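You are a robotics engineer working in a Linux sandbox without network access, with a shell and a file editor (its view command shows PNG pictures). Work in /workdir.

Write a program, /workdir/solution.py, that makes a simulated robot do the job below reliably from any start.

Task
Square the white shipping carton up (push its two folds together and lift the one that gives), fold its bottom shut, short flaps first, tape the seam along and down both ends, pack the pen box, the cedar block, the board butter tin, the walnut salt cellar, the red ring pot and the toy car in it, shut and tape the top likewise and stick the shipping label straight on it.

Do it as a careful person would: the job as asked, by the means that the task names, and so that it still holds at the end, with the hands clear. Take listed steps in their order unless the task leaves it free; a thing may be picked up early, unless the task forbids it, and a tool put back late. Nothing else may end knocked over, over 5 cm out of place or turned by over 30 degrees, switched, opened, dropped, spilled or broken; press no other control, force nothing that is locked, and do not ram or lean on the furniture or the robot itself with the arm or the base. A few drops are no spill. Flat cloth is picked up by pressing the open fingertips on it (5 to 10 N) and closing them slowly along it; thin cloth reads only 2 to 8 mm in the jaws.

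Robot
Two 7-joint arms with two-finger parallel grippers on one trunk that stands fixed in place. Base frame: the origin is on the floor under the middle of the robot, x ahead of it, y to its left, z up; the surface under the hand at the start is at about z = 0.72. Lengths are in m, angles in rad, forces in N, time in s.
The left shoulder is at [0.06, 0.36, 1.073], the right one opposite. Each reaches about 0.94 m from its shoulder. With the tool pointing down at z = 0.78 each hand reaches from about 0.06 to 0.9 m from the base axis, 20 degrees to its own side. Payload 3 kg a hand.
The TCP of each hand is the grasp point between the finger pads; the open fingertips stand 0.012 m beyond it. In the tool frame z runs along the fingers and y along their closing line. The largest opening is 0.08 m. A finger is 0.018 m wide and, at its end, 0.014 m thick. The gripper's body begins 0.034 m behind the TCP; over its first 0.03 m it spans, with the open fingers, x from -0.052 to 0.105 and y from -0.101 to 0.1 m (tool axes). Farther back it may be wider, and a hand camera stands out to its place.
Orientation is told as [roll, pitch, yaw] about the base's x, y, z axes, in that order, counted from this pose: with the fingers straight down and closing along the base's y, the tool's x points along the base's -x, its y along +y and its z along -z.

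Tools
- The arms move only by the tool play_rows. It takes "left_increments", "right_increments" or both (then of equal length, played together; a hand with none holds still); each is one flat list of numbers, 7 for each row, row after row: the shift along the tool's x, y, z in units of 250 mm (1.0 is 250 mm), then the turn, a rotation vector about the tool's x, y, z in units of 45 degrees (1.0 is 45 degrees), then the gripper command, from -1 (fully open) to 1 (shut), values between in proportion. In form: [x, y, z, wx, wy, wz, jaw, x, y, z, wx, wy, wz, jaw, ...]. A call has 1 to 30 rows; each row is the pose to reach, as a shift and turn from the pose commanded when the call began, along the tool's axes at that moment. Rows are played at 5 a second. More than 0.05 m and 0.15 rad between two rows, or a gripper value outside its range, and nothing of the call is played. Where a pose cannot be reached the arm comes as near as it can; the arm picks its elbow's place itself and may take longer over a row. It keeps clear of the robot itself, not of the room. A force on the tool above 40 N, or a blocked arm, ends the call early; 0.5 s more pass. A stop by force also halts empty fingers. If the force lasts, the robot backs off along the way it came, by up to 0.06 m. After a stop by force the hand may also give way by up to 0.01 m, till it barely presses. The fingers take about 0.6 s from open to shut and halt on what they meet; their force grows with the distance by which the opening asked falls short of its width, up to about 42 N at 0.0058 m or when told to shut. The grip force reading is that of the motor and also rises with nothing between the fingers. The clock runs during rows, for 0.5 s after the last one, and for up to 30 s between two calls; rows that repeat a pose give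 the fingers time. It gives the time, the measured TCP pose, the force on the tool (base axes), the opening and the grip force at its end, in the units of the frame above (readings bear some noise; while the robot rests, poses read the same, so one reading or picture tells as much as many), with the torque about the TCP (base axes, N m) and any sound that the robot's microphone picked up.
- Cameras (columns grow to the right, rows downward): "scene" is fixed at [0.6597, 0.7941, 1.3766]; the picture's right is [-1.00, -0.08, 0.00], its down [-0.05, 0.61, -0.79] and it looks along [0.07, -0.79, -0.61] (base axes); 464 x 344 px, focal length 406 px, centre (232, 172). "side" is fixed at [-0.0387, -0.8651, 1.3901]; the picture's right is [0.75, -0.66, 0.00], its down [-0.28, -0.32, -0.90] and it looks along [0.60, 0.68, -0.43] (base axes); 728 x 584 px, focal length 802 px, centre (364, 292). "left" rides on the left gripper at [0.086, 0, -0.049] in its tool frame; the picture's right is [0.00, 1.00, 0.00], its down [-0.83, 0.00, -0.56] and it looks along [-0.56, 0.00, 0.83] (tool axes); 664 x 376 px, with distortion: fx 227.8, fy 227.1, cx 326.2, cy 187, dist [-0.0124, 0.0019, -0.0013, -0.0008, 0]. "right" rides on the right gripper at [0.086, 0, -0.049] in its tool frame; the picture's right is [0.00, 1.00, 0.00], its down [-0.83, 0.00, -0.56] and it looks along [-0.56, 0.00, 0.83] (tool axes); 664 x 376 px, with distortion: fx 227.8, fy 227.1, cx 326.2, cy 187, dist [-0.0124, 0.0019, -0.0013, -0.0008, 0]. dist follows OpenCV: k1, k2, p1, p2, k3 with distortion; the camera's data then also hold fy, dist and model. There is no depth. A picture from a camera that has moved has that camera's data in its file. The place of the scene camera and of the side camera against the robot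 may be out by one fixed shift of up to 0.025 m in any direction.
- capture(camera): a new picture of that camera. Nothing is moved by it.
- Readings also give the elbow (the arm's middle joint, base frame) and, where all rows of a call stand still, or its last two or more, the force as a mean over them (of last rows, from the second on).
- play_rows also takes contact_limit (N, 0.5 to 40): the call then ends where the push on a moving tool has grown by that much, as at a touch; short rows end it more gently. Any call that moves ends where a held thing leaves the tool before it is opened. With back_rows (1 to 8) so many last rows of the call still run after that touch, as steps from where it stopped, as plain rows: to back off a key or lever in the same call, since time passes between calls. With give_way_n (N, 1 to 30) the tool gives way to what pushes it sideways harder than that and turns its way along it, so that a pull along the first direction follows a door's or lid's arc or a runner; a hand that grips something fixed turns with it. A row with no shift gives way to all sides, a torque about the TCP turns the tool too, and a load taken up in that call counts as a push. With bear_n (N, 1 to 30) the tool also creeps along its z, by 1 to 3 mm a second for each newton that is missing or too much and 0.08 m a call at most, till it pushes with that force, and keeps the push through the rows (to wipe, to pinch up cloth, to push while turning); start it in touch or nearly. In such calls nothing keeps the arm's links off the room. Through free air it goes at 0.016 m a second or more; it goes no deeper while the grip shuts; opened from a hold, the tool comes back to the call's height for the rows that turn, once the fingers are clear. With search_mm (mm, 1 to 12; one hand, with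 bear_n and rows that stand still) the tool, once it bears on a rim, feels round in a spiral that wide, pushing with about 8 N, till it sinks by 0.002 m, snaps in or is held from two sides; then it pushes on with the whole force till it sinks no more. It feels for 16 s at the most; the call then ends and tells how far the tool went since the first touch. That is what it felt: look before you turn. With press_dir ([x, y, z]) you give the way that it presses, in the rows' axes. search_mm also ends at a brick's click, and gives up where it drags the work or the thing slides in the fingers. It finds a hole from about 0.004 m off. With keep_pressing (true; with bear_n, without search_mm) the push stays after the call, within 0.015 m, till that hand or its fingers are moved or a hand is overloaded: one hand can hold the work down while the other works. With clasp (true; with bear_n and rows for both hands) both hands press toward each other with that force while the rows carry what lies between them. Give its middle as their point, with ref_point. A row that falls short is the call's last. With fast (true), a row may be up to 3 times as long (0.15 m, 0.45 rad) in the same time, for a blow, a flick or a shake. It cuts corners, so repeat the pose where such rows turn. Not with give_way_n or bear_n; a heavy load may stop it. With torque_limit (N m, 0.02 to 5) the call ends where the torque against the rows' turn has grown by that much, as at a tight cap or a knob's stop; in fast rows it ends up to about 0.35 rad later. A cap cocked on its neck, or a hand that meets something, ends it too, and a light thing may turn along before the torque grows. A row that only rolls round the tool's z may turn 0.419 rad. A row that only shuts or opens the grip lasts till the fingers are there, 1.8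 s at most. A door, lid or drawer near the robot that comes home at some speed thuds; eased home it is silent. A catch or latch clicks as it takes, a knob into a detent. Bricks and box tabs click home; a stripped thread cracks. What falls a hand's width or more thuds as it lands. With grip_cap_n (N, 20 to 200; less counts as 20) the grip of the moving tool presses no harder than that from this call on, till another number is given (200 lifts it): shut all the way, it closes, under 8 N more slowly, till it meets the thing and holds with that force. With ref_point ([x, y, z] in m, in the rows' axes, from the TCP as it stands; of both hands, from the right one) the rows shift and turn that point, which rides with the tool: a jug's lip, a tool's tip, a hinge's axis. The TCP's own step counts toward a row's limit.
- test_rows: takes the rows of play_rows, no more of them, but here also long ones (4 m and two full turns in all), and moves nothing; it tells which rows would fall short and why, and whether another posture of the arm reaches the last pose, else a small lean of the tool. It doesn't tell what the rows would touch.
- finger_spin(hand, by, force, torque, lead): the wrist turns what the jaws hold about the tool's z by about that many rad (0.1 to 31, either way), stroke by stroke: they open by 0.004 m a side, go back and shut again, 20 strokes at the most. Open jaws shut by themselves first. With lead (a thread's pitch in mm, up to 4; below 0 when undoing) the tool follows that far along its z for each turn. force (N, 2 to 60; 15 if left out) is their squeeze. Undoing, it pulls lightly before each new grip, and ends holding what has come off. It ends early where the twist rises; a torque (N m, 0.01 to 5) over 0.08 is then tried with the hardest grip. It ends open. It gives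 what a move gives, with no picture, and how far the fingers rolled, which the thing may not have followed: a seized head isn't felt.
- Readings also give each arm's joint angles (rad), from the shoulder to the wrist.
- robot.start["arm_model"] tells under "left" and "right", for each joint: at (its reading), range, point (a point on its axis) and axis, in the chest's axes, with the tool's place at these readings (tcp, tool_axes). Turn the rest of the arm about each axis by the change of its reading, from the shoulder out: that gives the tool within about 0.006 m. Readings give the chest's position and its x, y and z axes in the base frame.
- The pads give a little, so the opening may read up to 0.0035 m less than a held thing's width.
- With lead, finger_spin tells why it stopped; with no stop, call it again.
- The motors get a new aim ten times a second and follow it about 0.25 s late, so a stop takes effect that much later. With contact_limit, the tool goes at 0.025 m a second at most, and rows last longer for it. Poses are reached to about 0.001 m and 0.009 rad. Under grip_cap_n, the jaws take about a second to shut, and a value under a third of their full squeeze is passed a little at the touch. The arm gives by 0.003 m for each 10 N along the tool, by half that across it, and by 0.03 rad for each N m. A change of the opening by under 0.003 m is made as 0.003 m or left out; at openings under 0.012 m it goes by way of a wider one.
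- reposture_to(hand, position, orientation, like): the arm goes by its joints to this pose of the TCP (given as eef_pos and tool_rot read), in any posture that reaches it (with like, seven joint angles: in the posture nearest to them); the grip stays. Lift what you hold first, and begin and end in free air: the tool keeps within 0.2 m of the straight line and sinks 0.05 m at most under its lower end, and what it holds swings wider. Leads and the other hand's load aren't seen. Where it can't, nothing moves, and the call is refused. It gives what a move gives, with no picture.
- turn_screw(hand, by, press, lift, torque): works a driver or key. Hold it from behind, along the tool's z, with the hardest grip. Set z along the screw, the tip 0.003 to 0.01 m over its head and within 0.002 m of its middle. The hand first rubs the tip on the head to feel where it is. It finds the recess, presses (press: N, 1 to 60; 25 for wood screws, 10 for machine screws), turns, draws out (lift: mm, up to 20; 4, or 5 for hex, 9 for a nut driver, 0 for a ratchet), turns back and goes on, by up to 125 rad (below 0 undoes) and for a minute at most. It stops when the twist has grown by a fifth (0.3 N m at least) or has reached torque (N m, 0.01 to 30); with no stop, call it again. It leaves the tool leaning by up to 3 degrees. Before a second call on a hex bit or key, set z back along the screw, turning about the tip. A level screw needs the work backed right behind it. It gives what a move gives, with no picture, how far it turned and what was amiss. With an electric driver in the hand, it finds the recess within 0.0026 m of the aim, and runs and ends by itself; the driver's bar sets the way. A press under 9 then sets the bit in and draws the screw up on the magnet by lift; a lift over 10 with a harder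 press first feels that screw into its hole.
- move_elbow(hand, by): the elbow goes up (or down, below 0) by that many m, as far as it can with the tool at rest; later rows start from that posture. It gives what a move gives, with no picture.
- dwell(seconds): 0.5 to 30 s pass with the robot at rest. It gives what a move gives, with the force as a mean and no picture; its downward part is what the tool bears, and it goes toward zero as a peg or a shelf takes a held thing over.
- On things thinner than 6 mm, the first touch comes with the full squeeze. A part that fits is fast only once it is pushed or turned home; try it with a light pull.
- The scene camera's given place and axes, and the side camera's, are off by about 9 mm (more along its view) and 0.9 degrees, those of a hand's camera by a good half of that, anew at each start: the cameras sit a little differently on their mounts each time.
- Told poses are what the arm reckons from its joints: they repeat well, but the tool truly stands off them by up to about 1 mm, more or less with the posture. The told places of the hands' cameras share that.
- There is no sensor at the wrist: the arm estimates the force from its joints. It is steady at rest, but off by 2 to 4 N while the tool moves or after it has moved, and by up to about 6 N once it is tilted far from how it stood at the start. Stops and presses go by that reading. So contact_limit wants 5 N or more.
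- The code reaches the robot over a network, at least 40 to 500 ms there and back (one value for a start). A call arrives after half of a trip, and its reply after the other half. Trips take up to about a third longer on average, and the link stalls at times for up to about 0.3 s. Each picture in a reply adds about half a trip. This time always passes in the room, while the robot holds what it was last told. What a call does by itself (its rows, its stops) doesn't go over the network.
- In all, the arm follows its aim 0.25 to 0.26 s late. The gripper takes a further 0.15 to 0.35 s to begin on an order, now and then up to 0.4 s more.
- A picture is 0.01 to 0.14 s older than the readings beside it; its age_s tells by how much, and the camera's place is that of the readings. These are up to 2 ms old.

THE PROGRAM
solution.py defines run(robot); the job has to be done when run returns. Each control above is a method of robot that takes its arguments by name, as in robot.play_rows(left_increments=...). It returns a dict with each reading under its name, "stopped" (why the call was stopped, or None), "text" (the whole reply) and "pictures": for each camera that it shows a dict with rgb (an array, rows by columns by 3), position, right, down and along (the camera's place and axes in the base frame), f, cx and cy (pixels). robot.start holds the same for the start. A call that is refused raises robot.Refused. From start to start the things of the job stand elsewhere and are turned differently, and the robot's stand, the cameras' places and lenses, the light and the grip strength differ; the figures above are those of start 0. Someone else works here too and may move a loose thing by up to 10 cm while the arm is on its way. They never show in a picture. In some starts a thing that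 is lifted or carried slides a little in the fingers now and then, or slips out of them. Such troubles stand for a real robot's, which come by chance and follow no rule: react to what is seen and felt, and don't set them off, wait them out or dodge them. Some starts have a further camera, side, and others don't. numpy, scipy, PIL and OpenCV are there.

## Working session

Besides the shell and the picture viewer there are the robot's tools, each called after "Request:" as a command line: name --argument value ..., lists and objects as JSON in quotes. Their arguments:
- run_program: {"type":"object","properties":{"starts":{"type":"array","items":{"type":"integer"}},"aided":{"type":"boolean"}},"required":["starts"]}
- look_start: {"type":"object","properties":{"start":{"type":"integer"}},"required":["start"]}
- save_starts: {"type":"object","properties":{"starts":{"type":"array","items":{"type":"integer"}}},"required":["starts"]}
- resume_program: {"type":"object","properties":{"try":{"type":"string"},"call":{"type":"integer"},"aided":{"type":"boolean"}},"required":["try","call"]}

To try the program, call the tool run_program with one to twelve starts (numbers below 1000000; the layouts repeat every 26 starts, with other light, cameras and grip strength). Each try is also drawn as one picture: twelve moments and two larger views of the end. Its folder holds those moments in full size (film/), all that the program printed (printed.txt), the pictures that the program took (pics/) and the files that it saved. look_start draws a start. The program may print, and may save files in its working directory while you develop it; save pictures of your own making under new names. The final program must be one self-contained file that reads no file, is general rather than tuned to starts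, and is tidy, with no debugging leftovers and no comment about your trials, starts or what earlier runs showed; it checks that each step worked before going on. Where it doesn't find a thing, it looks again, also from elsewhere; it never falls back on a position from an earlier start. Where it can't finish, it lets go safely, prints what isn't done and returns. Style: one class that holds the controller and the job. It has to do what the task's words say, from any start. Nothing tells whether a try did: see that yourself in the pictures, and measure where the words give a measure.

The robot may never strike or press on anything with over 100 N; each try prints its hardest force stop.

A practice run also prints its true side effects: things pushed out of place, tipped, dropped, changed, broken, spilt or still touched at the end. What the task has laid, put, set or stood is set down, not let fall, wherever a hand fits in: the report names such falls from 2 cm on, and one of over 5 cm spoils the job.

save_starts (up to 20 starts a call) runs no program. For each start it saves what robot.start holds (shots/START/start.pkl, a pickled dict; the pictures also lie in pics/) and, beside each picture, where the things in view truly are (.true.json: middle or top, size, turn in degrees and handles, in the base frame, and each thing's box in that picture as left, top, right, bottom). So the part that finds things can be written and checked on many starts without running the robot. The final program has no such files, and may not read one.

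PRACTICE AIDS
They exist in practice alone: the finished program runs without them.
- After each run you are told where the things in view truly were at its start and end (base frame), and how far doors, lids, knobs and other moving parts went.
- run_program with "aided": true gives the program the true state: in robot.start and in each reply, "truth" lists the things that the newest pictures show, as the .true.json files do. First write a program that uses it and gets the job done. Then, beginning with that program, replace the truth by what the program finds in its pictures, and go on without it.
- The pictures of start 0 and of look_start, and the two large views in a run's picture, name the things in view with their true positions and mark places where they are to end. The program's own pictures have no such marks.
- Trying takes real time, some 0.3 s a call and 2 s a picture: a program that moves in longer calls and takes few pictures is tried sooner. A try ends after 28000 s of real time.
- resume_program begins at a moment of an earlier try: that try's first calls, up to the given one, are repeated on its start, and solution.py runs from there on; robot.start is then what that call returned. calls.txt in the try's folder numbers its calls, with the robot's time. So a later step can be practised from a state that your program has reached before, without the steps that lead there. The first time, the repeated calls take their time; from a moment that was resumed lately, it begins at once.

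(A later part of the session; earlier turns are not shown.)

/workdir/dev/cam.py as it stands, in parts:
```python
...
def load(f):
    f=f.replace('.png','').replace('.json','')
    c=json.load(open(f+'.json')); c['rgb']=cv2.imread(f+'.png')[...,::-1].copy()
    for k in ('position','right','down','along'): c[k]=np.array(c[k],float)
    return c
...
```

```bash
cd /workdir; cat dev/kin.py dev/cam.py; for f in e2 e3 e7 e4 e8 e9; do echo "#### $f"; cat dev/$f.py; done
```

```text
import pickle, numpy as np, math
from scipy.spatial.transform import Rotation as Rot
from base import *
S=pickle.load(open('/workdir/shots/9/start.pkl','rb'))
AM=S['arm_model']; CH=np.array([0,0,1.073])
def rod(a,t):
    K=np.array([[0,-a[2],a[1]],[a[2],0,-a[0]],[-a[1],a[0],0]])
    return np.eye(3)+math.sin(t)*K+(1-math.cos(t))*K@K
class Arm:
    def __init__(s,h):
        m=AM[h]; s.h=h
        s.at=np.array(m['at']); s.lo,s.hi=np.array(m['range']).T
        s.pt=np.array(m['point'])+CH; s.ax=np.array([unit(a) for a in m['axis']])
        s.T0=frame(np.array(m['tcp'])+CH,Rot.from_matrix(np.array(m['tool_axes']).T).as_matrix())
    def fk(s,q,full=False):
        R=np.eye(3); p=np.zeros(3); P=[];A=[]
        for i in range(7):
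            P.append(R@s.pt[i]+p); A.append(R@s.ax[i])
            Ri=rod(s.ax[i],q[i]-s.at[i]); p=p+R@(s.pt[i]-Ri@s.pt[i]); R=R@Ri
        T=frame(p,R)@s.T0
        return (T,np.array(P),np.array(A)) if full else T
    def ik(s,T,q=None,it=150,margin=0.03):
        q=np.array(s.at if q is None else q,float)
        for k in range(it):
            F,P,A=s.fk(q,True)
            e=np.r_[T[:3,3]-F[:3,3],0.3*Rot.from_matrix(T[:3,:3]@F[:3,:3].T).as_rotvec()]
            if np.linalg.norm(e)<3e-4 and k>8: break
            J=np.vstack([np.cross(A,F[:3,3]-P).T,0.3*A.T])
            Ji=J.T@np.linalg.inv(J@J.T+1e-3*np.eye(6)*min(1,np.linalg.norm(e)*10+0.01))
            mid=(s.lo+s.hi)/2; u=(q-mid)/((s.hi-s.lo)/2)
            d=Ji@e+(np.eye(7)-Ji@J)@(-0.15*u**5)*(k<it*0.6)
            d*=min(1,0.25/np.abs(d).max())
            q=np.clip(q+d,s.lo+margin,s.hi-margin)
        F=s.fk(q); return q,apart(F,T)
    def best(s,T,n=12,seed=0):
        r=np.random.default_rng(seed); out=[]
        for k in range(n):
            q,(d,a)=s.ik(T,s.at if k==0 else np.clip(s.at+r.normal(0,0.9,7),s.lo,s.hi))
            if d<0.002 and a<0.02: out.append((min((q-s.lo).min(),(s.hi-q).min()),q))
        return sorted(out,key=lambda x:np.linalg.norm(x[1]-s.at))
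    def track(s,Ts,q=None):
        q=np.array(s.at if q is None else q); A=s.fk(q); res=[]
        for T in Ts:
            d,a=apart(A,T); n=max(1,math.ceil(max(d/0.05,a/0.2))); worst=0
            for i in range(n):
                q,(d,a)=s.ik(blend(A,T,(i+1)/n),q,it=40); worst=max(worst,d+0.1*a)
            res.append((q.copy(),worst)); A=T
        return res
L,R_=Arm('left'),Arm('right'); ARM={'left':L,'right':R_}
if __name__=='__main__':
    print(R_.fk([-0.147, 0.74, -0.12, 1.344, 0.035, 1.255, -0.262]).round(3))
    head=np.array([0.62+0.032,-0.25+0.176,0.95])
    for T in [cam_pose(head+[-0.015,0.02,0.13],head+[-0.01,0,0],-Y),cam_pose(head+[-0.015,0.08,0.10],head+[-0.01,0,0],Y),cam_pose(head+[-0.015,0.08,0.10],head+[-0.01,0,0],-Y)]:
        print(T.round(2), L.track([T]))
import json, numpy as np, cv2
def load(f):
    f=f.replace('.png','').replace('.json','')
    c=json.load(open(f+'.json')); c['rgb']=cv2.imread(f+'.png')[...,::-1].copy()
    for k in ('position','right','down','along'): c[k]=np.array(c[k],float)
    return c
def KD(c):
    return np.array([[c['f'],0,c['cx']],[0,c.get('fy',c['f']),c['cy']],[0,0,1.]]),np.array(c.get('dist',[0,0,0,0,0]),float)
def ray(c,u,v):
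    K,D=KD(c); x,y=cv2.undistortPoints(np.array([[[u,v]]],float),K,D)[0,0]
    d=c['along']+x*c['right']+y*c['down']; return d/np.linalg.norm(d)
def proj(c,P):
    K,D=KD(c); P=np.atleast_2d(np.array(P,float))-c['position']
    Q=np.stack([P@c['right'],P@c['down'],P@c['along']],1)
    return cv2.projectPoints(Q,np.zeros(3),np.zeros(3),K,D)[0][:,0]
def onz(c,u,v,z):
    d=ray(c,u,v); return c['position']+d*(z-c['position'][2])/d[2]
def tri(*obs):
    A=np.zeros((3,3)); b=np.zeros(3)
    for c,u,v in obs:
        d=ray(c,u,v); M=np.eye(3)-np.outer(d,d); A+=M; b+=M@c['position']
    P=np.linalg.solve(A,b)
    return P.round(4),[round(float(np.linalg.norm(proj(c,P)[0]-[u,v])),1) for c,u,v in obs]
def ortho(c,o,ex,ey,w,h,res):
    u,v=np.meshgrid(np.arange(int(w/res))*res,np.arange(int(h/res))*res)
    P=np.array(o)+u[...,None]*np.array(ex)+v[...,None]*np.array(ey)
    uv=proj(c,P.reshape(-1,3)).reshape(*u.shape,2).astype(np.float32)
    return cv2.remap(c['rgb'],uv[...,0],uv[...,1],cv2.INTER_CUBIC)
#### e2
def run(robot):
    b = Base(robot)
    def st(t='',cam='side'):
        b.say(t); b.shot(cam); b.truth()
    b.jaw['left']=0
    R=b.cmd['left'][:3,:3]
    b.go(left=[frame([0.552,-0.07,0.745],R),frame([0.49,-0.07,0.76],R),frame([0.46,0.1,0.95],R)], right=[frame([0.68,-0.30,0.88],b.cmd['right'][:3,:3]),frame([0.66,-0.30,0.98],b.cmd['right'][:3,:3])])
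    c=np.array([0.687,-0.043,0.85])
    repose(b,'left',clasp_pose(1,c+[-0.05,0,0.12],0.19,-35,15),like=[-0.1,0.9,0.5,1.67,1.2,0.8,0.2])
    repose(b,'right',clasp_pose(-1,c+[-0.02,0,0.1],0.19,-35,15),like=[-0.1,0.8,0.1,1.7,1.3,1.2,0.1])
    def both(c,half,roll,gam,yaw=2): return dict(left=clasp_pose(1,c,half,roll,gam,yaw),right=clasp_pose(-1,c,half,roll,gam,yaw))
    b.go(**both(c,0.15,-35,15),jaws=dict(left=0.05,right=0.05)); st('pre')
    for half in (0.128,0.124,0.122,0.120):
        b.go(**both(c,half,-35,15),step=0.005); b.say(half)
    st('clasped')
    b.go(**both(c+[0,-0.03,0.07],0.120,-35,15),step=0.02); st('lifted')
    m=np.array([0.68,-0.12,0.90])
    seq=[both(m+turn(Y,a)@[0,0,0.043],0.120,-35+a,15,0) for a in range(0,91,10)]
    b.go(left=[s['left'] for s in seq],right=[s['right'] for s in seq],step=0.02,twist=0.1); st('turned')
    e=m+[0.043,0,0]; e[2]=0.857
    b.go(**both(e,0.120,55,15,0),step=0.01); st('down')
    b.go(**both(e,0.15,55,15,0),step=0.01); st('free')
    b.go(**both(e+[0,0,0.15],0.19,0,30,0)); st('up'); b.shot('scene')
#### e3
def run(robot):
    b = Base(robot)
    def st(t='',cam='side'):
        b.say(t); b.shot(cam); b.truth()
    c=np.array([0.68,-0.121,0.903])
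    def P(s,th,r,tilt=35):
        n=-s*Y; H=c+s*Y*0.122+X*0.026; t=math.radians(th)
        d=n*math.sin(t)+Z*math.cos(t); m=-n*math.cos(t)+Z*math.sin(t)
        R=turn(X,-s*tilt)@DOWN
        tip=max(R@np.array([0,y,0.011])@(-m) for y in (-0.012,0.012))
        return frame(H+r*d+m*(0.002+tip),R)
    def both(th,r): return dict(left=[P(1,t,r) for t in th],right=[P(-1,t,r) for t in th])
    b.go(**both([-25],0.075),jaws=dict(left=0,right=0))
    b.go(**both([-15],0.06)); st('pre')
    for a in (45,90,110,125):
        b.go(**both(np.linspace(-5,a,12),0.05 if a<100 else 0.042),step=0.02); st(a)
        b.go(**both(np.linspace(a,-10,8),0.05),step=0.03); st('rel')
    b.note(robot.dwell(seconds=20)); st('later')
#### e7
def run(robot):
    b = Base(robot)
    def st(t='',cam='side'):
        b.say(t); b.shot(cam); b.truth()
    c=np.array([0.68,-0.121,0.903])
    def E(s,th,d=0.003):
        n=-s*Y; H=c+s*Y*0.122+X*0.022; t=math.radians(th)
        k=np.interp(th,[50,90,125],[0,0.022,0.03])
        p=H+(0.086-np.interp(th,[0,40,70],[d,d,0]))*(n*math.sin(t)+Z*math.cos(t))
        if th>90: p=H+(0.086-k-0.014)*(n*math.sin(t)+Z*math.cos(t))+n*0.014; 
        else: p=p-n*k
        return frame(p+Z*(0.012+0.002*math.sin(t)),DOWN)
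    def up(T,h): return frame(T[:3,3]+Z*h,T[:3,:3])
    b.go(left=[up(b.cmd['left'],0.05),frame([0.6,0.25,1.05],DOWN)],right=[up(b.cmd['right'],0.05),up(E(-1,0),0.05)],jaws=dict(left=0.08,right=0))
    for h in (0.008,0.004,0.002,0.0):
        b.go(right=up(E(-1,0),h),step=0.01); b.say(h)
    a0=0
    for a in (10,20,40,60,90,125):
        r=b.go(right=[E(-1,t) for t in np.linspace(a0,a,5)],step=0.02); st(a); a0=a
        if r: return
    b.go(right=up(E(-1,125),0.14)); st('rel')
#### e4
def run(robot):
    b = Base(robot); b.jaw=dict(left=0,right=0)
    def st(t='',cam='side'):
        b.say(t); b.shot(cam); b.truth()
    c=np.array([0.6825,-0.1185,0.907])
    b.go(left=[frame([0.7,0.05,1.05],b.cmd['left'][:3,:3]),frame([0.6,0.25,1.05],DOWN)],right=[frame([0.7,-0.28,1.05],b.cmd['right'][:3,:3]),frame([0.594,-0.115,1.05],turn(Z,-90)@DOWN)],jaws=dict(right=0.04))
    def Q(a,z,c=c): return frame(np.r_[c[:2],z]+turn(Z,a)@[-0.0885,0,0],turn(Z,a-90)@DOWN)
    b.go(right=Q(0,0.975)); b.grip(right=0,opts=dict(grip_cap_n=20)); st('pinch')
    b.go(right=[Q(a,0.975) for a in range(0,71,10)],twist=0.08); st('yawed')
    b.grip(right=0.04); b.go(right=Q(70,1.05)); st('free')
#### e8
def run(robot):
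    b = Base(robot)
    def st(t='',cam='side'):
        b.say(t); b.shot(cam); b.truth()
    c=np.array([0.678,-0.1195,0.907]); u=turn(Z,-20)@X; v=turn(Z,-20)@Y
    def E(s,th,tilt=30,du=0.0,dl=0.004):
        n=-s*v; H=c+s*v*0.087+du*u; t=math.radians(th)
        d=n*math.sin(t)+Z*math.cos(t); m=-n*math.cos(t)+Z*math.sin(t)
        R=turn(u,-s*tilt)@aim(-Z,x=s*v)
        dl=np.interp(th,[0,45,80],[dl,dl,0])
        if th<90-tilt: p=H+(0.086-dl)*d+m*0.002
        else: p=H+(0.086-0.008-dl)*d+m*0.002-R[:,0]*0.008
        return frame(p-R[:,2]*0.012,R)
    def up(T,h): return frame(T[:3,3]+Z*h,T[:3,:3])
    A=frame(c+0.044*v+Z*0.009,aim(-Z,x=v))
    b.go(left=up(A,0.12),right=up(E(-1,0),0.06),jaws=dict(left=0.08,right=0.06))
    b.go(right=up(E(-1,0),0.015),left=up(A,0.05))
    b.go(left=A,step=0.01); st('held')
    b.go(right=E(-1,0),step=0.005); st('edge')
    b.go(right=[E(-1,t) for t in np.linspace(0,40,9)],step=0.02); st(40)
    b.go(left=[frame(A[:3,3]+Z*0.11+v*0.01,A[:3,:3]),up(E(1,0),0.03)],jaws=dict(left=0.06),step=0.02); st('left out')
    b.go(right=[E(-1,t) for t in np.linspace(40,92,9)],step=0.02); st(90)
    b.go(right=[E(-1,t,dl=0) for t in np.linspace(90,40,7)]+[up(E(-1,40),0.03),frame(E(-1,0)[:3,3]+Z*0.05-v*0.1,E(-1,0)[:3,:3])],step=0.02); st('rel')
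    b.go(left=[up(E(1,0),0.01),E(1,0)],step=0.005); st('edge')
    b.go(left=[E(1,t) for t in np.linspace(0,92,18)],step=0.02); st(90)
    b.go(left=[E(1,t,dl=0) for t in np.linspace(90,40,7)]+[up(E(1,40),0.05)],step=0.02); st('rel')
#### e9
def run(robot):
    b = Base(robot)
    def st(t='',cam='side'):
        b.say(t); b.shot(cam); b.truth('tape')
    c=np.array([0.6865,-0.1215,0.907]); u=turn(Z,-20)@X; v=turn(Z,-20)@Y
    def up(T,h): return frame(T[:3,3]+Z*h,T[:3,:3])
    R=turn(v,-15)@aim(-Z,x=-u)
    S=frame(c-0.08*u+Z*0.015,R)
    G=frame([0.737,-0.467,0.749],DOWN)
    b.go(left=[up(b.cmd['left'],0.03),up(S,0.11),up(S,0.07)],right=[up(G,0.25),up(G,0.1)],jaws=dict(left=0.08,right=0.06))
    for h,g in ((0.045,0.08),(0.03,0.06),(0.015,0.046),(0.004,0.04),(-0.003,0.04)):
        b.go(left=up(S,h),step=0.004,jaws=dict(left=g)); st(h)
    b.go(right=G,step=0.02); b.grip(right=0,opts=dict(grip_cap_n=200)); b.grip(right=0)
    b.go(right=[up(G,0.02)],step=0.004); b.go(right=[up(G,0.25)],step=0.02); st('gun')
    def Q(uu,h,beta): return gun_pose(c+uu*u+h*Z,70,beta)
    b.go(right=[frame([0.72,-0.40,1.12],turn(Z,30)@turn(Y,-20)@turn(X,45)@DOWN),Q(0.17,0.05,92),Q(0.16,-0.05,95)],twist=0.1); st('pre'); b.shot('right'); b.shot('scene')
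    print(b.last['right_joint angles'])
    for uu in (0.145,0.14,0.137,0.134,0.131):
        b.go(right=Q(uu,-0.05,95),step=0.003); b.say(uu)
    st('touch'); b.shot('right')
```

```bash
cd /workdir; for f in e10 e11 e12 e13 e14 e15 e17 e18 e19; do echo "#### $f"; cat dev/$f.py; done; cat runs/014_start9/calls.txt | head -70
```

```text
#### e10
def run(robot):
    b = Base(robot)
    def st(t='',cam='side'):
        b.say(t); b.shot(cam); b.truth('tape')
    c=np.array([0.6865,-0.1215,0.907]); u=turn(Z,-20)@X; v=turn(Z,-20)@Y
    def up(T,h): return frame(T[:3,3]+Z*h,T[:3,:3])
    K=frame([0,0,0],turn(Y,-17))
    G=frame([0.737,-0.467,0.749],DOWN)@K
    b.go(right=up(G,0.05),jaws=dict(right=0.05))
    b.go(right=G,step=0.01); b.say('at'); b.grip(right=0,opts=dict(grip_cap_n=200)); b.grip(right=0)
    b.go(right=[up(G,0.02)],step=0.004); b.go(right=[up(G,0.25)],step=0.02); st('gun')
    def Q(uu,h,beta): return gun_pose(c+uu*u+h*Z,70,beta)@K
    b.go(right=[frame([0.72,-0.40,1.12],turn(Z,30)@turn(Y,-20)@turn(X,45)@DOWN)@K,Q(0.17,0.05,92),Q(0.16,-0.05,95)],twist=0.1); st('pre')
    print(b.last['right_joint angles'])
    for uu in (0.145,0.14,0.137,0.134,0.131):
        b.go(right=Q(uu,-0.05,95),step=0.003); b.say(uu)
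    st('touch','scene')
    for h in (-0.04,-0.025,-0.01,0.0):
        b.go(right=Q(0.131,h,95),step=0.003); b.say(h)
    st('up','scene')
    def C(a,r=0.008): return Q(0.123+r*math.cos(math.radians(a)),0.002+r*math.sin(math.radians(a)),95-a*15/90)
    b.go(right=[C(a) for a in (0,20,45,70,90)],step=0.003); st('corner','scene')
    for uu in (0.11,0.09,0.07,0.05):
        b.go(right=Q(uu,0.010,80),step=0.004); b.say(uu)
    st('top','scene'); b.shot('side'); b.shot('left')
#### e11
def run(robot):
    b = Base(robot); b.jaw['right']=0
    def st(t='',cam='side'):
        b.say(t); b.shot(cam); b.truth('tape')
    c=np.array([0.6865,-0.1215,0.907]); u=turn(Z,-20)@X; v=turn(Z,-20)@Y
    K=frame([0,0,0],turn(Y,-17))
    def Q(uu,h,beta): return gun_pose(c+uu*u+h*Z,70,beta)@K
    def s(t): print(t,np.round(b.force('right')@np.array([u,v,Z]).T,1),b.gap('right'),np.round(apart(b.cmd['right'],b.pose('right')),4),b.last['right_wrist_torque'])
    for uu,h in ((0.128,-0.05),(0.128,-0.04),(0.125,-0.04),(0.125,-0.03),(0.121,-0.03),(0.121,-0.02)):
        b.go(right=Q(uu,h,95),step=0.003); s((uu,h))
    b.go(right=Q(0.15,-0.02,95),step=0.01); s('off'); st('off','scene')
    b.go(right=Q(0.15,-0.05,115),step=0.01); s('off'); print(b.last['right_joint angles'])
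    for uu,h in ((0.135,-0.05),(0.131,-0.05),(0.131,-0.04),(0.128,-0.04),(0.128,-0.03),(0.124,-0.03),(0.124,-0.02)):
        b.go(right=Q(uu,h,115),step=0.003); s((uu,h))
    st('end','scene')
#### e12
def run(robot):
    b = Base(robot); b.jaw['right']=0
    def st(t='',cam='side'):
        b.say(t); b.shot(cam); b.truth('tape')
    def up(T,h): return frame(T[:3,3]+Z*h,T[:3,:3])
    c=np.array([0.6865,-0.1215,0.907]); u=turn(Z,-20)@X; v=turn(Z,-20)@Y
    K=frame([0,0,0],turn(Y,-17))
    def Q(uu,h,beta): return gun_pose(c+uu*u+h*Z,70,beta)@K
    def s(t): print(t,np.round(b.force('right')@np.array([u,v,Z]).T,1),b.gap('right'),np.round(apart(b.cmd['right'],b.pose('right')),4),b.last['right_wrist_torque'])
    b.cmd['right']=Q(0.05,0.010,80)
    b.go(left=up(b.cmd['left'],0.03),step=0.01); st('lifted')
    H=frame(c+0.068*v+0.0*u+Z*0.0095,turn(u,-40)@aim(-Z,x=v))
    b.go(left=[frame(b.cmd['left'][:3,3]+0.1*v+Z*0.03,b.cmd['left'][:3,:3]),frame(H[:3,3]+0.06*v+Z*0.04,H[:3,:3]),up(H,0.02)],jaws=dict(left=0.06))
    b.go(left=H,step=0.005); st('H2')
    b.go(right=Q(-0.04,0.010,60),step=0.01); s('mid')
    b.go(right=Q(-0.12,0.010,45),step=0.01); s('near'); st('near','scene')
    def C(a,r=0.008): return Q(-0.12-r*math.sin(math.radians(a))-0.003*a/90,0.002+r*math.cos(math.radians(a)),45-a*30/90)
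    b.go(right=[C(a) for a in (0,20,45,70,90)],step=0.003); s('corner'); st('corner'); print(b.last['right_joint angles'])
    for h in (-0.015,-0.035,-0.055):
        b.go(right=Q(-0.13,h,15),step=0.004); s(h)
    st('down')
    for be in (25,35,45,55):
        b.go(right=Q(-0.13,-0.055,be),twist=0.04); s(be)
    st('tilt')
#### e13
def run(robot):
    b = Base(robot); b.jaw['right']=0; b.jaw['left']=0.06
    def st(t='',cam='side'):
        b.say(t); b.shot(cam); b.truth('tape')
    c=np.array([0.6865,-0.1215,0.907]); u=turn(Z,-20)@X; v=turn(Z,-20)@Y
    K=frame([0,0,0],turn(Y,-17))
    def Q(uu,h,beta): return gun_pose(c+uu*u+h*Z,70,beta)@K
    def s(t): print(t,np.round(b.force('right')@np.array([u,v,Z]).T,1),b.gap('right'),np.round(apart(b.cmd['right'],b.pose('right')),4),b.last['right_wrist_torque'])
    b.cmd['right']=Q(-0.12,0.010,45)
    for p in ((-.128,.009,32),(-.135,.004,22),(-.137,-.004,20),(-.136,-.012,20),(-.133,-.02,20),(-.133,-.035,20),(-.131,-.055,20)):
        b.go(right=Q(*p),step=0.004,twist=0.08); s(p)
        if p[1] in (-.004,-.055): st('x')
    print(b.last['right_joint angles'])
    for be in (30,40,50,60,70):
        b.go(right=Q(-0.133,-0.055,be),twist=0.05); s(be)
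    st('tilt')
    for uu in (-.14,-.15,-.17):
        b.go(right=Q(uu,-0.055,70),step=0.005); s(uu)
    st('off')
#### e14
def run(robot):
    b = Base(robot); b.jaw['right']=0; b.jaw['left']=0.06
    def st(t='',cam='side'):
        b.say(t); b.shot(cam); b.truth('tape','label')
    def up(T,h): return frame(T[:3,3]+Z*h,T[:3,:3])
    c=np.array([0.6865,-0.1215,0.907]); u=turn(Z,-20)@X; v=turn(Z,-20)@Y
    K=frame([0,0,0],turn(Y,-17))
    def Q(uu,h,beta): return gun_pose(c+uu*u+h*Z,70,beta)@K
    G=frame([0.737,-0.467,0.749],DOWN)@K
    b.go(right=[Q(-0.17,0.05,60),Q(-0.05,0.08,70),frame([0.68,-0.36,1.12],turn(Z,30)@turn(Y,-20)@turn(X,45)@DOWN)@K,up(G,0.2),up(G,0.02)])
    b.go(right=up(G,0.0),step=0.004); b.grip(right=0.05); b.go(right=up(G,0.15)); st('gun back')
    b.go(left=up(b.cmd['left'],0.03),step=0.01); b.go(left=frame([0.57,0.23,1.05],DOWN)); st('left off')
    lab=np.array([0.90,-0.32,0.795])
    for at in ([0.78,-0.32,0.98],[0.80,-0.40,0.90]):
        b.go(right=cam_pose(at,lab,Z)); b.say('look'); b.shot('right')
    b.go(right=frame([0.80,-0.34,0.87],turn(Y,-70)@DOWN)); b.say('look'); b.shot('right'); b.shot('side')
#### e15
def run(robot):
    b = Base(robot)
    def st(t='',cam='side'):
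        b.say(t); b.shot(cam); b.truth()
    c=np.array([.687,-.121,0])
    def P(side,z,roll,half=.084): return clasp_pose(side,c+Z*z,half,roll,13*math.cos(math.radians(roll)),-20)
    def both(*a): return dict(left=P(1,*a),right=P(-1,*a))
    b.go(right=frame([0.62,-0.36,1.05],DOWN))
    repose(b,'left',P(1,1.0,-180,.15),like=[0.1,1.,0.2,1.1,1.,1.4,-2.1])
    repose(b,'right',P(-1,1.0,-180,.15),like=[-0.4,0.4,0.4,2.2,1.5,0.9,-2.5])
    b.go(**both(.835,-180,.11),jaws=dict(left=0.07,right=0.07)); st('pre')
    for half in (0.092,0.088,0.084):
        b.go(**both(.835,-180,half),step=0.005); b.say(half)
    seq=[both(.91,r) for r in range(-180,1,10)]
    b.go(left=[s['left'] for s in seq[:10]],right=[s['right'] for s in seq[:10]],step=0.02,twist=0.1); st('half')
    b.go(left=[s['left'] for s in seq[10:]],right=[s['right'] for s in seq[10:]],step=0.02,twist=0.1); st('turned')
    b.go(**both(.805,0),step=0.015); b.say('low')
    b.go(**both(.795,0),step=0.003); st('down')
    b.go(**both(.795,0,.12),step=0.01); b.go(**both(1.0,0,.16)); st('up')
    b.go(left=frame([0.57,0.23,1.05],DOWN),right=frame([0.6,-0.3,1.05],DOWN)); st('home','scene')
#### e17
def run(robot):
    b = Base(robot)
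    def st(t='',cam='scene'):
        b.say(t); b.shot(cam)
        out=[]
        for n,t in b.things().items():
            if n=='C': out.append(f"C {t['centre']} {t.get('yaw')}")
            elif 'top flap' in n: out.append(f"{n[2]}={t['now']:.0f}")
            elif n in G: d=np.array(t['centre'])-c; out.append(f"{n.split()[-1]} {d@u:.3f},{d@v:.3f},{d[2]:.3f} t{t.get('tilt')} y{t.get('yaw')}")
        print('    ','; '.join(out))
    def up(T,h): return frame(T[:3,3]+Z*h,T[:3,:3])
    c=np.array([.688,-.121,0]); u=turn(Z,-20)@X; v=turn(Z,-20)@Y
    G={'board butter tin':((.805,.273),-90,.054,.026,1,.004,1,.064),'walnut salt cellar':((.805,.18),-90,.055,.037,-1,.004,1,.062),
       'toy car':((.645,.225),-86,.041,.034,1,.012,-1,.070),'cedar block':((.72,.181),-93,.042,.022,-1,.014,-1,.070)}
    for n,(p,yaw,w,hh,row,off,end,to) in G.items():
        R=turn(Z,yaw+90+90*row)@DOWN
        T=frame(np.array([*p,0.7505])+R[:,0]*off,R)
        b.go(left=[up(T,0.22),up(T,0.05)],jaws=dict(left=w+0.016)); b.go(left=T,step=0.015)
        b.grip(left=0,opts=dict(grip_cap_n=20)); b.grip(left=0); b.say('held')
        R=turn(Z,-20+90*row)@DOWN
        def B(uu,z,tilt=0): return frame(c+uu*u+row*0.0255*v+Z*z,turn(v,-tilt)@R)
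        b.go(left=[up(T,0.21),B(0,0.96),B(0,0.92)])
        b.go(left=[B(0,0.80),B(end*0.013,0.76)],step=0.02); st('in')
        b.go(left=B(end*0.013,0.7435),step=0.005); b.say('down')
        b.grip(left=w+0.012); b.go(left=B(end*0.013,0.7435+hh+0.005),step=0.015)
        b.go(left=B(-end*0.014,0.7435+hh+0.005,end*-10),jaws=dict(left=0.0)); b.grip(left=0)
        b.go(left=B(-end*0.03,0.752,end*-10),step=0.01); st('behind')
        b.go(left=[B(end*0.013,0.7435)],step=0.008,twist=0.05)
        b.grip(left=min(0.08,2*(to-0.013-0.018))); st('pushed')
        b.go(left=[B(0,0.76),B(0,0.96)],step=0.03,jaws=dict(left=0.03))
    st('end'); b.shot('left')
#### e18
def run(robot):
    b = Base(robot)
    def st(t='',cams=('left',)):
        b.say(t)
        for cam in cams: b.shot(cam)
        print('    ',[(n,t['centre'],t.get('size'),t.get('yaw'),t.get('tilt'),t.get('foot_top_z')) for n,t in b.things().items() if 'label' in n])
    def up(T,h): return frame(T[:3,3]+Z*h,T[:3,:3])
    th=math.radians(30); z=np.array([math.cos(th),0,-math.sin(th)])
    R=aim(z,x=-Y)
    def P(x,zz=0.797): return frame([x,-0.32,zz],R)
    b.go(left=frame([0.74,-0.06,0.86],aim([0.35,-0.75,-0.55],x=-Z*0+np.array([0,-0.5,0.8]))),right=frame([0.6,-0.32,1.0],DOWN))
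    repose(b,'right',P(0.78,0.93))
    b.go(right=P(0.84),jaws=dict(right=0.025)); st('pre')
    b.go(right=P(0.874),step=0.01); st('at')
    b.grip(right=0,opts=dict(grip_cap_n=20)); b.grip(right=0); st('pinched')
    b.go(right=P(0.86,0.81),step=0.005); st('pull')
    b.go(right=P(0.82,0.85),step=0.01); st('pull2',('left','side'))
#### e19
def run(robot):
    b = Base(robot); b.jaw['right']=0
    def st(t='',cams=('left',)):
        b.say(t)
        for cam in cams: b.shot(cam)
        print('    ',[(t['centre'],t.get('yaw'),t.get('tilt'),t.get('foot_top_z')) for n,t in b.things().items() if 'ng label' in n])
    def P(x,zz,th,y=-0.17):
        th=math.radians(th); return frame([x,y,zz],aim([math.cos(th),0,-math.sin(th)],x=-Y))
    b.go(left=frame([0.74,0.06,0.82],aim([0.0,-0.95,-0.25],x=Z)),right=[P(.78,.88,35,-.32),P(.70,.88,40)]); st('over')
    b.go(right=P(.70,.808,40),step=0.01); st('near')
    b.go(right=P(.70,.800,40),step=0.002); st('touch')
    b.grip(right=0.012); st('open')
    b.go(right=P(.685,.775,50),step=0.004,jaws=dict(right=0.02)); st('lower')
    b.go(right=P(.678,.762,58),step=0.004); st('lower2')
    b.go(right=P(.65,.765,58),step=0.004); st('out')
1 4.0 s play_rows
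2 6.5 s play_rows
3 7.6 s play_rows
4 9.0 s play_rows
5 9.8 s play_rows
6 11.5 s play_rows
7 12.5 s play_rows
8 12.6 s capture
9 13.6 s play_rows
10 13.6 s capture
11 14.6 s play_rows
12 14.6 s capture
13 15.7 s play_rows
14 15.8 s capture
15 16.8 s play_rows
16 16.8 s capture
17 17.8 s play_rows
18 17.9 s capture
19 18.9 s play_rows
20 18.9 s capture
21 19.0 s capture
22 19.1 s capture
23 20.5 s play_rows
24 20.6 s capture
25 22.0 s play_rows
26 22.0 s capture
27 24.5 s play_rows
28 27.4 s play_rows
29 27.5 s capture
30 28.5 s play_rows
31 28.5 s capture
32 29.9 s play_rows
33 30.0 s capture
34 31.6 s play_rows
35 31.6 s capture
36 31.7 s capture
37 33.7 s play_rows
38 33.7 s capture
39 35.7 s play_rows
40 35.8 s capture
41 37.8 s play_rows
42 37.8 s capture
43 39.8 s play_rows
44 39.9 s capture
45 41.1 s play_rows
46 41.1 s capture
47 46.7 s dwell
48 46.8 s capture
49 48.6 s play_rows
50 51.9 s reposture_to
51 54.0 s play_rows
52 54.0 s capture
53 56.4 s play_rows
54 56.4 s capture
55 57.8 s play_rows
56 57.9 s capture
57 60.7 s play_rows
58 60.7 s capture
59 63.9 s play_rows
60 65.5 s play_rows
61 68.0 s play_rows
62 68.1 s capture
63 71.5 s play_rows
64 71.5 s capture
65 77.1 s play_rows
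66 77.2 s capture
67 83.8 s play_rows
68 85.5 s play_rows
69 85.5 s capture
70 91.9 s play_rows
```

```bash
cd /workdir; cat dev/e1.py; cat shots/9/pics/000_scene.true.json | python3 -c "
import json,sys
for t in json.load(sys.stdin): print(t)
"; ls shots/9 shots/9/pics; cat shots/9/pics/000_left.json; cat dev/lay.py
```

```text
def run(robot):
    b = Base(robot)
    RL=turn(Z,-90)@DOWN; RR=turn(Z,90)@DOWN
    def st(t=''):
        b.say(t); b.shot('side'); b.truth()
    R=turn(Y,-78)@DOWN@turn(Z,180)
    b.cmd['left']=frame([0.552,-0.15,0.731],R); b.jaw['left']=0
    b.go(left=[frame([0.552,-0.15,0.737],R),frame([0.552,-0.07,0.736],R),frame([0.552,-0.07,0.7295],R)], right=[frame([0.68,-0.38,0.80],RR),frame([0.68,-0.36,0.752],RR)], step=0.01)
    def P(a,out=0): 
        t=math.radians(a); return frame([0.68,-0.161-0.17*math.cos(t)-0.009-0.0035*min(1,math.sin(t)*1.2)+0.002-out,0.7235+0.17*math.sin(t)+0.001-0.004*(a>90)],RR)
    b.go(right=P(9.6),step=0.005)
    a0=9.6
    for a in [45,90,12,120,30,145,60]:
        b.play(dict(right=[P(t) for t in np.linspace(a0,a,int(abs(a-a0)/3))[1:]])); a0=a; st(a)
time_s
things
shots/9:
pics
start.pkl

shots/9/pics:
000_left.json
000_left.png
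000_left.true.json
000_right.json
000_right.png
000_right.true.json
000_scene.json
000_scene.png
000_scene.true.json
000_side.json
000_side.png
000_side.true.json
{"position": [0.4135, 0.256, 1.0508], "right": [0.0004, 1.0, -0.002], "down": [0.8269, 0.0008, 0.5624], "along": [0.5624, -0.0018, -0.8269], "f": 227.8, "cx": 326.2, "cy": 187.0, "fy": 227.1, "dist": [-0.0124, 0.0019, -0.0013, -0.0008, 0], "model": "radial", "age_s": 0.014}import json,glob,pickle,numpy as np
for s in range(0,11):
    T={}
    for f in sorted(glob.glob(f'/workdir/shots/{s}/pics/*.true.json')):
        d=json.load(open(f)); d=d if isinstance(d,list) else d.get('things',d)
        for t in d: T[t['name']]=t
    S=pickle.load(open(f'/workdir/shots/{s}/start.pkl','rb'))
    def g(n):
        t=T.get(n)
        return '-' if not t else f"{t['centre'][0]:.3f},{t['centre'][1]:.3f},{t['centre'][2]:.3f}/{t.get('yaw'):.0f}"
    print(s,'C',g('white shipping carton'),'gun',g('red tape gun'),'lab',g('shipping label'),'brd',g('order board'),'L',np.round(S['left_eef_pos'],2),'R',np.round(S['right_eef_pos'],2))
    print('    ',' '.join(n.split()[-1]+' '+g(n) for n in ('pen box','cedar block','board butter tin','walnut salt cellar','red ring pot','toy car')))
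print(sorted(T))
print(T['label feeder'] if 'label feeder' in T else None)
```

```bash
cd /workdir; python3 dev/lay.py; python3 -c "
import json
for t in json.load(open('shots/9/pics/000_side.true.json'))['things']: print(t)
"
```

```text
0 C 0.688,-0.039,0.722/-82 gun - lab 0.928,-0.304,0.795/-91 brd 0.765,0.225,0.727/-90 L [0.57 0.23 1.  ] R [ 0.6  -0.2   1.06]
     box 0.887,0.225,0.747/-89 block 0.720,0.181,0.746/-93 tin 0.805,0.273,0.748/-90 cellar 0.805,0.179,0.753/-90 pot 0.720,0.275,0.752/-90 car 0.645,0.225,0.752/-86
1 C 0.728,-0.021,0.722/-104 gun - lab 0.926,-0.286,0.795/-102 brd 0.803,0.226,0.727/-90 L [0.51 0.31 0.96] R [ 0.53 -0.12  1.06]
     box 0.925,0.225,0.747/-89 block 0.758,0.182,0.746/-93 tin 0.843,0.273,0.748/-90 cellar 0.843,0.179,0.753/-90 pot 0.758,0.276,0.752/-90 car 0.683,0.227,0.752/-86
2 C 0.719,-0.033,0.722/-90 gun - lab 0.941,-0.307,0.795/-88 brd - L [0.45 0.28 1.04] R [ 0.6  -0.14  0.99]
     box 0.887,0.225,0.747/-89 block 0.720,0.181,0.746/-93 tin 0.805,0.273,0.748/-90 cellar 0.805,0.179,0.753/-90 pot 0.720,0.275,0.752/-90 car 0.645,0.225,0.752/-86
3 C 0.686,-0.066,0.722/-79 gun - lab 0.952,-0.303,0.795/-85 brd - L [0.49 0.24 0.98] R [ 0.57 -0.2   1.04]
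     box 0.908,0.206,0.747/-97 block 0.736,0.185,0.746/-101 tin 0.833,0.265,0.748/-98 cellar 0.820,0.172,0.753/-98 pot 0.749,0.278,0.752/-98 car 0.668,0.239,0.752/-94
4 C 0.721,-0.053,0.722/-92 gun - lab 0.951,-0.301,0.795/-86 brd - L [0.54 0.27 1.04] R [ 0.56 -0.15  1.04]
     box 0.887,0.225,0.747/-89 block 0.720,0.181,0.746/-93 tin 0.805,0.273,0.748/-90 cellar 0.805,0.179,0.753/-90 pot 0.720,0.275,0.752/-90 car 0.645,0.225,0.752/-86
5 C 0.683,-0.055,0.722/-77 gun - lab 0.933,-0.254,0.795/-111 brd 0.807,0.225,0.727/-94 L [0.63 0.28 1.02] R [ 0.57 -0.21  1.01]
     box 0.929,0.218,0.747/-93 block 0.759,0.184,0.746/-97 tin 0.850,0.271,0.748/-94 cellar 0.844,0.177,0.753/-94 pot 0.765,0.278,0.752/-94 car 0.687,0.233,0.752/-90
6 C 0.724,-0.068,0.722/-90 gun - lab 0.927,-0.315,0.795/-89 brd 0.739,0.222,0.727/-95 L [0.47 0.26 0.97] R [ 0.57 -0.22  1.05]
     box 0.860,0.211,0.747/-94 block 0.690,0.183,0.746/-98 tin 0.783,0.266,0.748/-95 cellar 0.774,0.173,0.753/-95 pot 0.699,0.276,0.752/-95 car 0.619,0.234,0.752/-91
7 C 0.690,-0.063,0.722/-90 gun - lab 0.949,-0.260,0.795/-87 brd - L [0.61 0.28 1.04] R [ 0.51 -0.16  0.99]
     box 0.887,0.225,0.747/-89 block 0.720,0.181,0.746/-93 tin 0.805,0.273,0.748/-90 cellar 0.805,0.179,0.753/-90 pot 0.720,0.275,0.752/-90 car 0.645,0.225,0.752/-86
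8 C 0.733,-0.043,0.722/-88 gun - lab 0.940,-0.288,0.795/-87 brd - L [0.59 0.24 1.07] R [ 0.56 -0.13  0.96]
     box 0.924,0.210,0.747/-97 block 0.752,0.191,0.746/-101 tin 0.849,0.270,0.748/-98 cellar 0.836,0.177,0.753/-98 pot 0.766,0.284,0.752/-98 car 0.684,0.246,0.752/-94
9 C 0.740,-0.035,0.722/-90 gun - lab 0.924,-0.320,0.795/-90 brd 0.765,0.225,0.727/-90 L [0.5  0.26 1.  ] R [ 0.51 -0.22  1.03]
     box 0.887,0.225,0.747/-89 block 0.720,0.181,0.746/-93 tin 0.805,0.273,0.748/-90 cellar 0.805,0.179,0.753/-90 pot 0.720,0.275,0.752/-90 car 0.645,0.225,0.752/-86
10 C 0.740,-0.035,0.722/-90 gun - lab 0.924,-0.320,0.795/-90 brd - L [0.48 0.25 0.97] R [ 0.63 -0.15  1.05]
     box 0.887,0.225,0.747/-89 block 0.720,0.181,0.746/-93 tin 0.805,0.273,0.748/-90 cellar 0.805,0.179,0.753/-90 pot 0.720,0.275,0.752/-90 car 0.645,0.225,0.752/-86
['board butter tin', 'cedar block', 'pen box', 'red ring pot', 'shipping label', 'toy car', 'walnut salt cellar', 'white shipping carton', 'white shipping carton back bottom flap', 'white shipping carton back wall', 'white shipping carton front bottom flap', 'white shipping carton inside', 'white shipping carton left bottom flap', 'white shipping carton left wall', 'white shipping carton right bottom flap', 'white shipping carton right wall']
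None
{'name': 'white shipping carton', 'centre': [0.74, -0.035, 0.722], 'size': [0.24, 0.101, 0.004], 'yaw': -90.0, 'tilt': 0, 'foot_top_z': [0.72, 0.723]}
{'name': 'pen box', 'centre': [0.887, 0.225, 0.747], 'size': [0.15, 0.04, 0.024], 'yaw': -89.0, 'tilt': 0, 'foot_top_z': [0.735, 0.759], 'box': [297, 281, 361, 311]}
{'name': 'white shipping carton inside', 'top': [0.695, -0.035, 0.808], 'size': [0.228, 0.158], 'yaw': -90.0}
{'name': 'cedar block', 'centre': [0.72, 0.181, 0.746], 'size': [0.07, 0.042, 0.022], 'yaw': -93.0, 'tilt': 0, 'foot_top_z': [0.735, 0.757], 'box': [251, 307, 292, 332]}
{'name': 'board butter tin', 'centre': [0.805, 0.273, 0.748], 'size': [0.054, 0.054, 0.026], 'yaw': -90.0, 'tilt': 0, 'foot_top_z': [0.735, 0.761], 'box': [266, 288, 294, 308]}
{'name': 'walnut salt cellar', 'centre': [0.805, 0.179, 0.753], 'size': [0.055, 0.055, 0.037], 'yaw': -90.0, 'tilt': 0, 'foot_top_z': [0.735, 0.772], 'box': [295, 294, 325, 319]}
{'name': 'red ring pot', 'centre': [0.72, 0.275, 0.752], 'size': [0.042, 0.042, 0.035], 'yaw': -90.0, 'tilt': 0, 'foot_top_z': [0.735, 0.77], 'box': [230, 293, 254, 316]}
{'name': 'toy car', 'centre': [0.645, 0.225, 0.752], 'size': [0.084, 0.041, 0.034], 'yaw': -86.0, 'tilt': 0, 'foot_top_z': [0.735, 0.769], 'box': [199, 305, 243, 335]}
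{'name': 'shipping label', 'centre': [0.924, -0.32, 0.795], 'size': [0.076, 0.114, 0.0], 'yaw': -90.0, 'tilt': 0, 'foot_top_z': [0.794, 0.796], 'box': [555, 323, 645, 357]}
{'name': 'white shipping carton back bottom flap', 'centre': [0.646, -0.205, 0.732], 'handles': [[0.611, -0.244, 0.732]], 'moves': 'turns', 'axis': [0.0, -1.0, 0.0], 'pivot': [0.689, -0.205, 0.732], 'now': 0.0, 'shut_open': [90.0, 0.0], 'box': [316, 377, 500, 466]}
{'name': 'white shipping carton right bottom flap', 'centre': [0.65, -0.24, 0.725], 'handles': [[0.615, -0.213, 0.724]], 'moves': 'turns', 'axis': [0.0, 1.0, -0.03], 'pivot': [0.693, -0.24, 0.725], 'now': -0.0, 'shut_open': [90.0, 0.0], 'box': [354, 416, 502, 468]}
{'name': 'white shipping carton back wall', 'centre': [0.74, -0.205, 0.732], 'moves': 'turns', 'axis': [-1.0, 0.0, 0.0], 'pivot': [0.74, -0.325, 0.73], 'now': 178.0, 'shut_open': [90.0, 0.0], 'box': [361, 358, 550, 440]}
{'name': 'white shipping carton right wall', 'centre': [0.74, -0.24, 0.725], 'moves': 'turns', 'axis': [-1.0, 0.0, 0.0], 'pivot': [0.74, -0.155, 0.723], 'now': 2.0, 'shut_open': [90.0, 0.0], 'box': [502, 414, 548, 441]}
{'name': 'white shipping carton front bottom flap', 'centre': [0.646, -0.035, 0.722], 'handles': [[0.611, 0.004, 0.722]], 'moves': 'turns', 'axis': [0.0, 1.0, 0.0], 'pivot': [0.689, -0.035, 0.722], 'now': 0.0, 'shut_open': [90.0, 0.0], 'box': [246, 364, 355, 419]}
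{'name': 'order board', 'centre': [0.765, 0.225, 0.727], 'size': [0.19, 0.31, 0.015], 'yaw': -90.0, 'tilt': 0, 'foot_top_z': [0.72, 0.735], 'box': [177, 293, 372, 356]}
{'name': 'white shipping carton left bottom flap', 'centre': [0.65, 0.0, 0.729], 'handles': [[0.615, -0.027, 0.73]], 'moves': 'turns', 'axis': [0.0, -1.0, 0.03], 'pivot': [0.693, 0.0, 0.729], 'now': 0.0, 'shut_open': [90.0, 0.0], 'box': [248, 348, 362, 394]}
```

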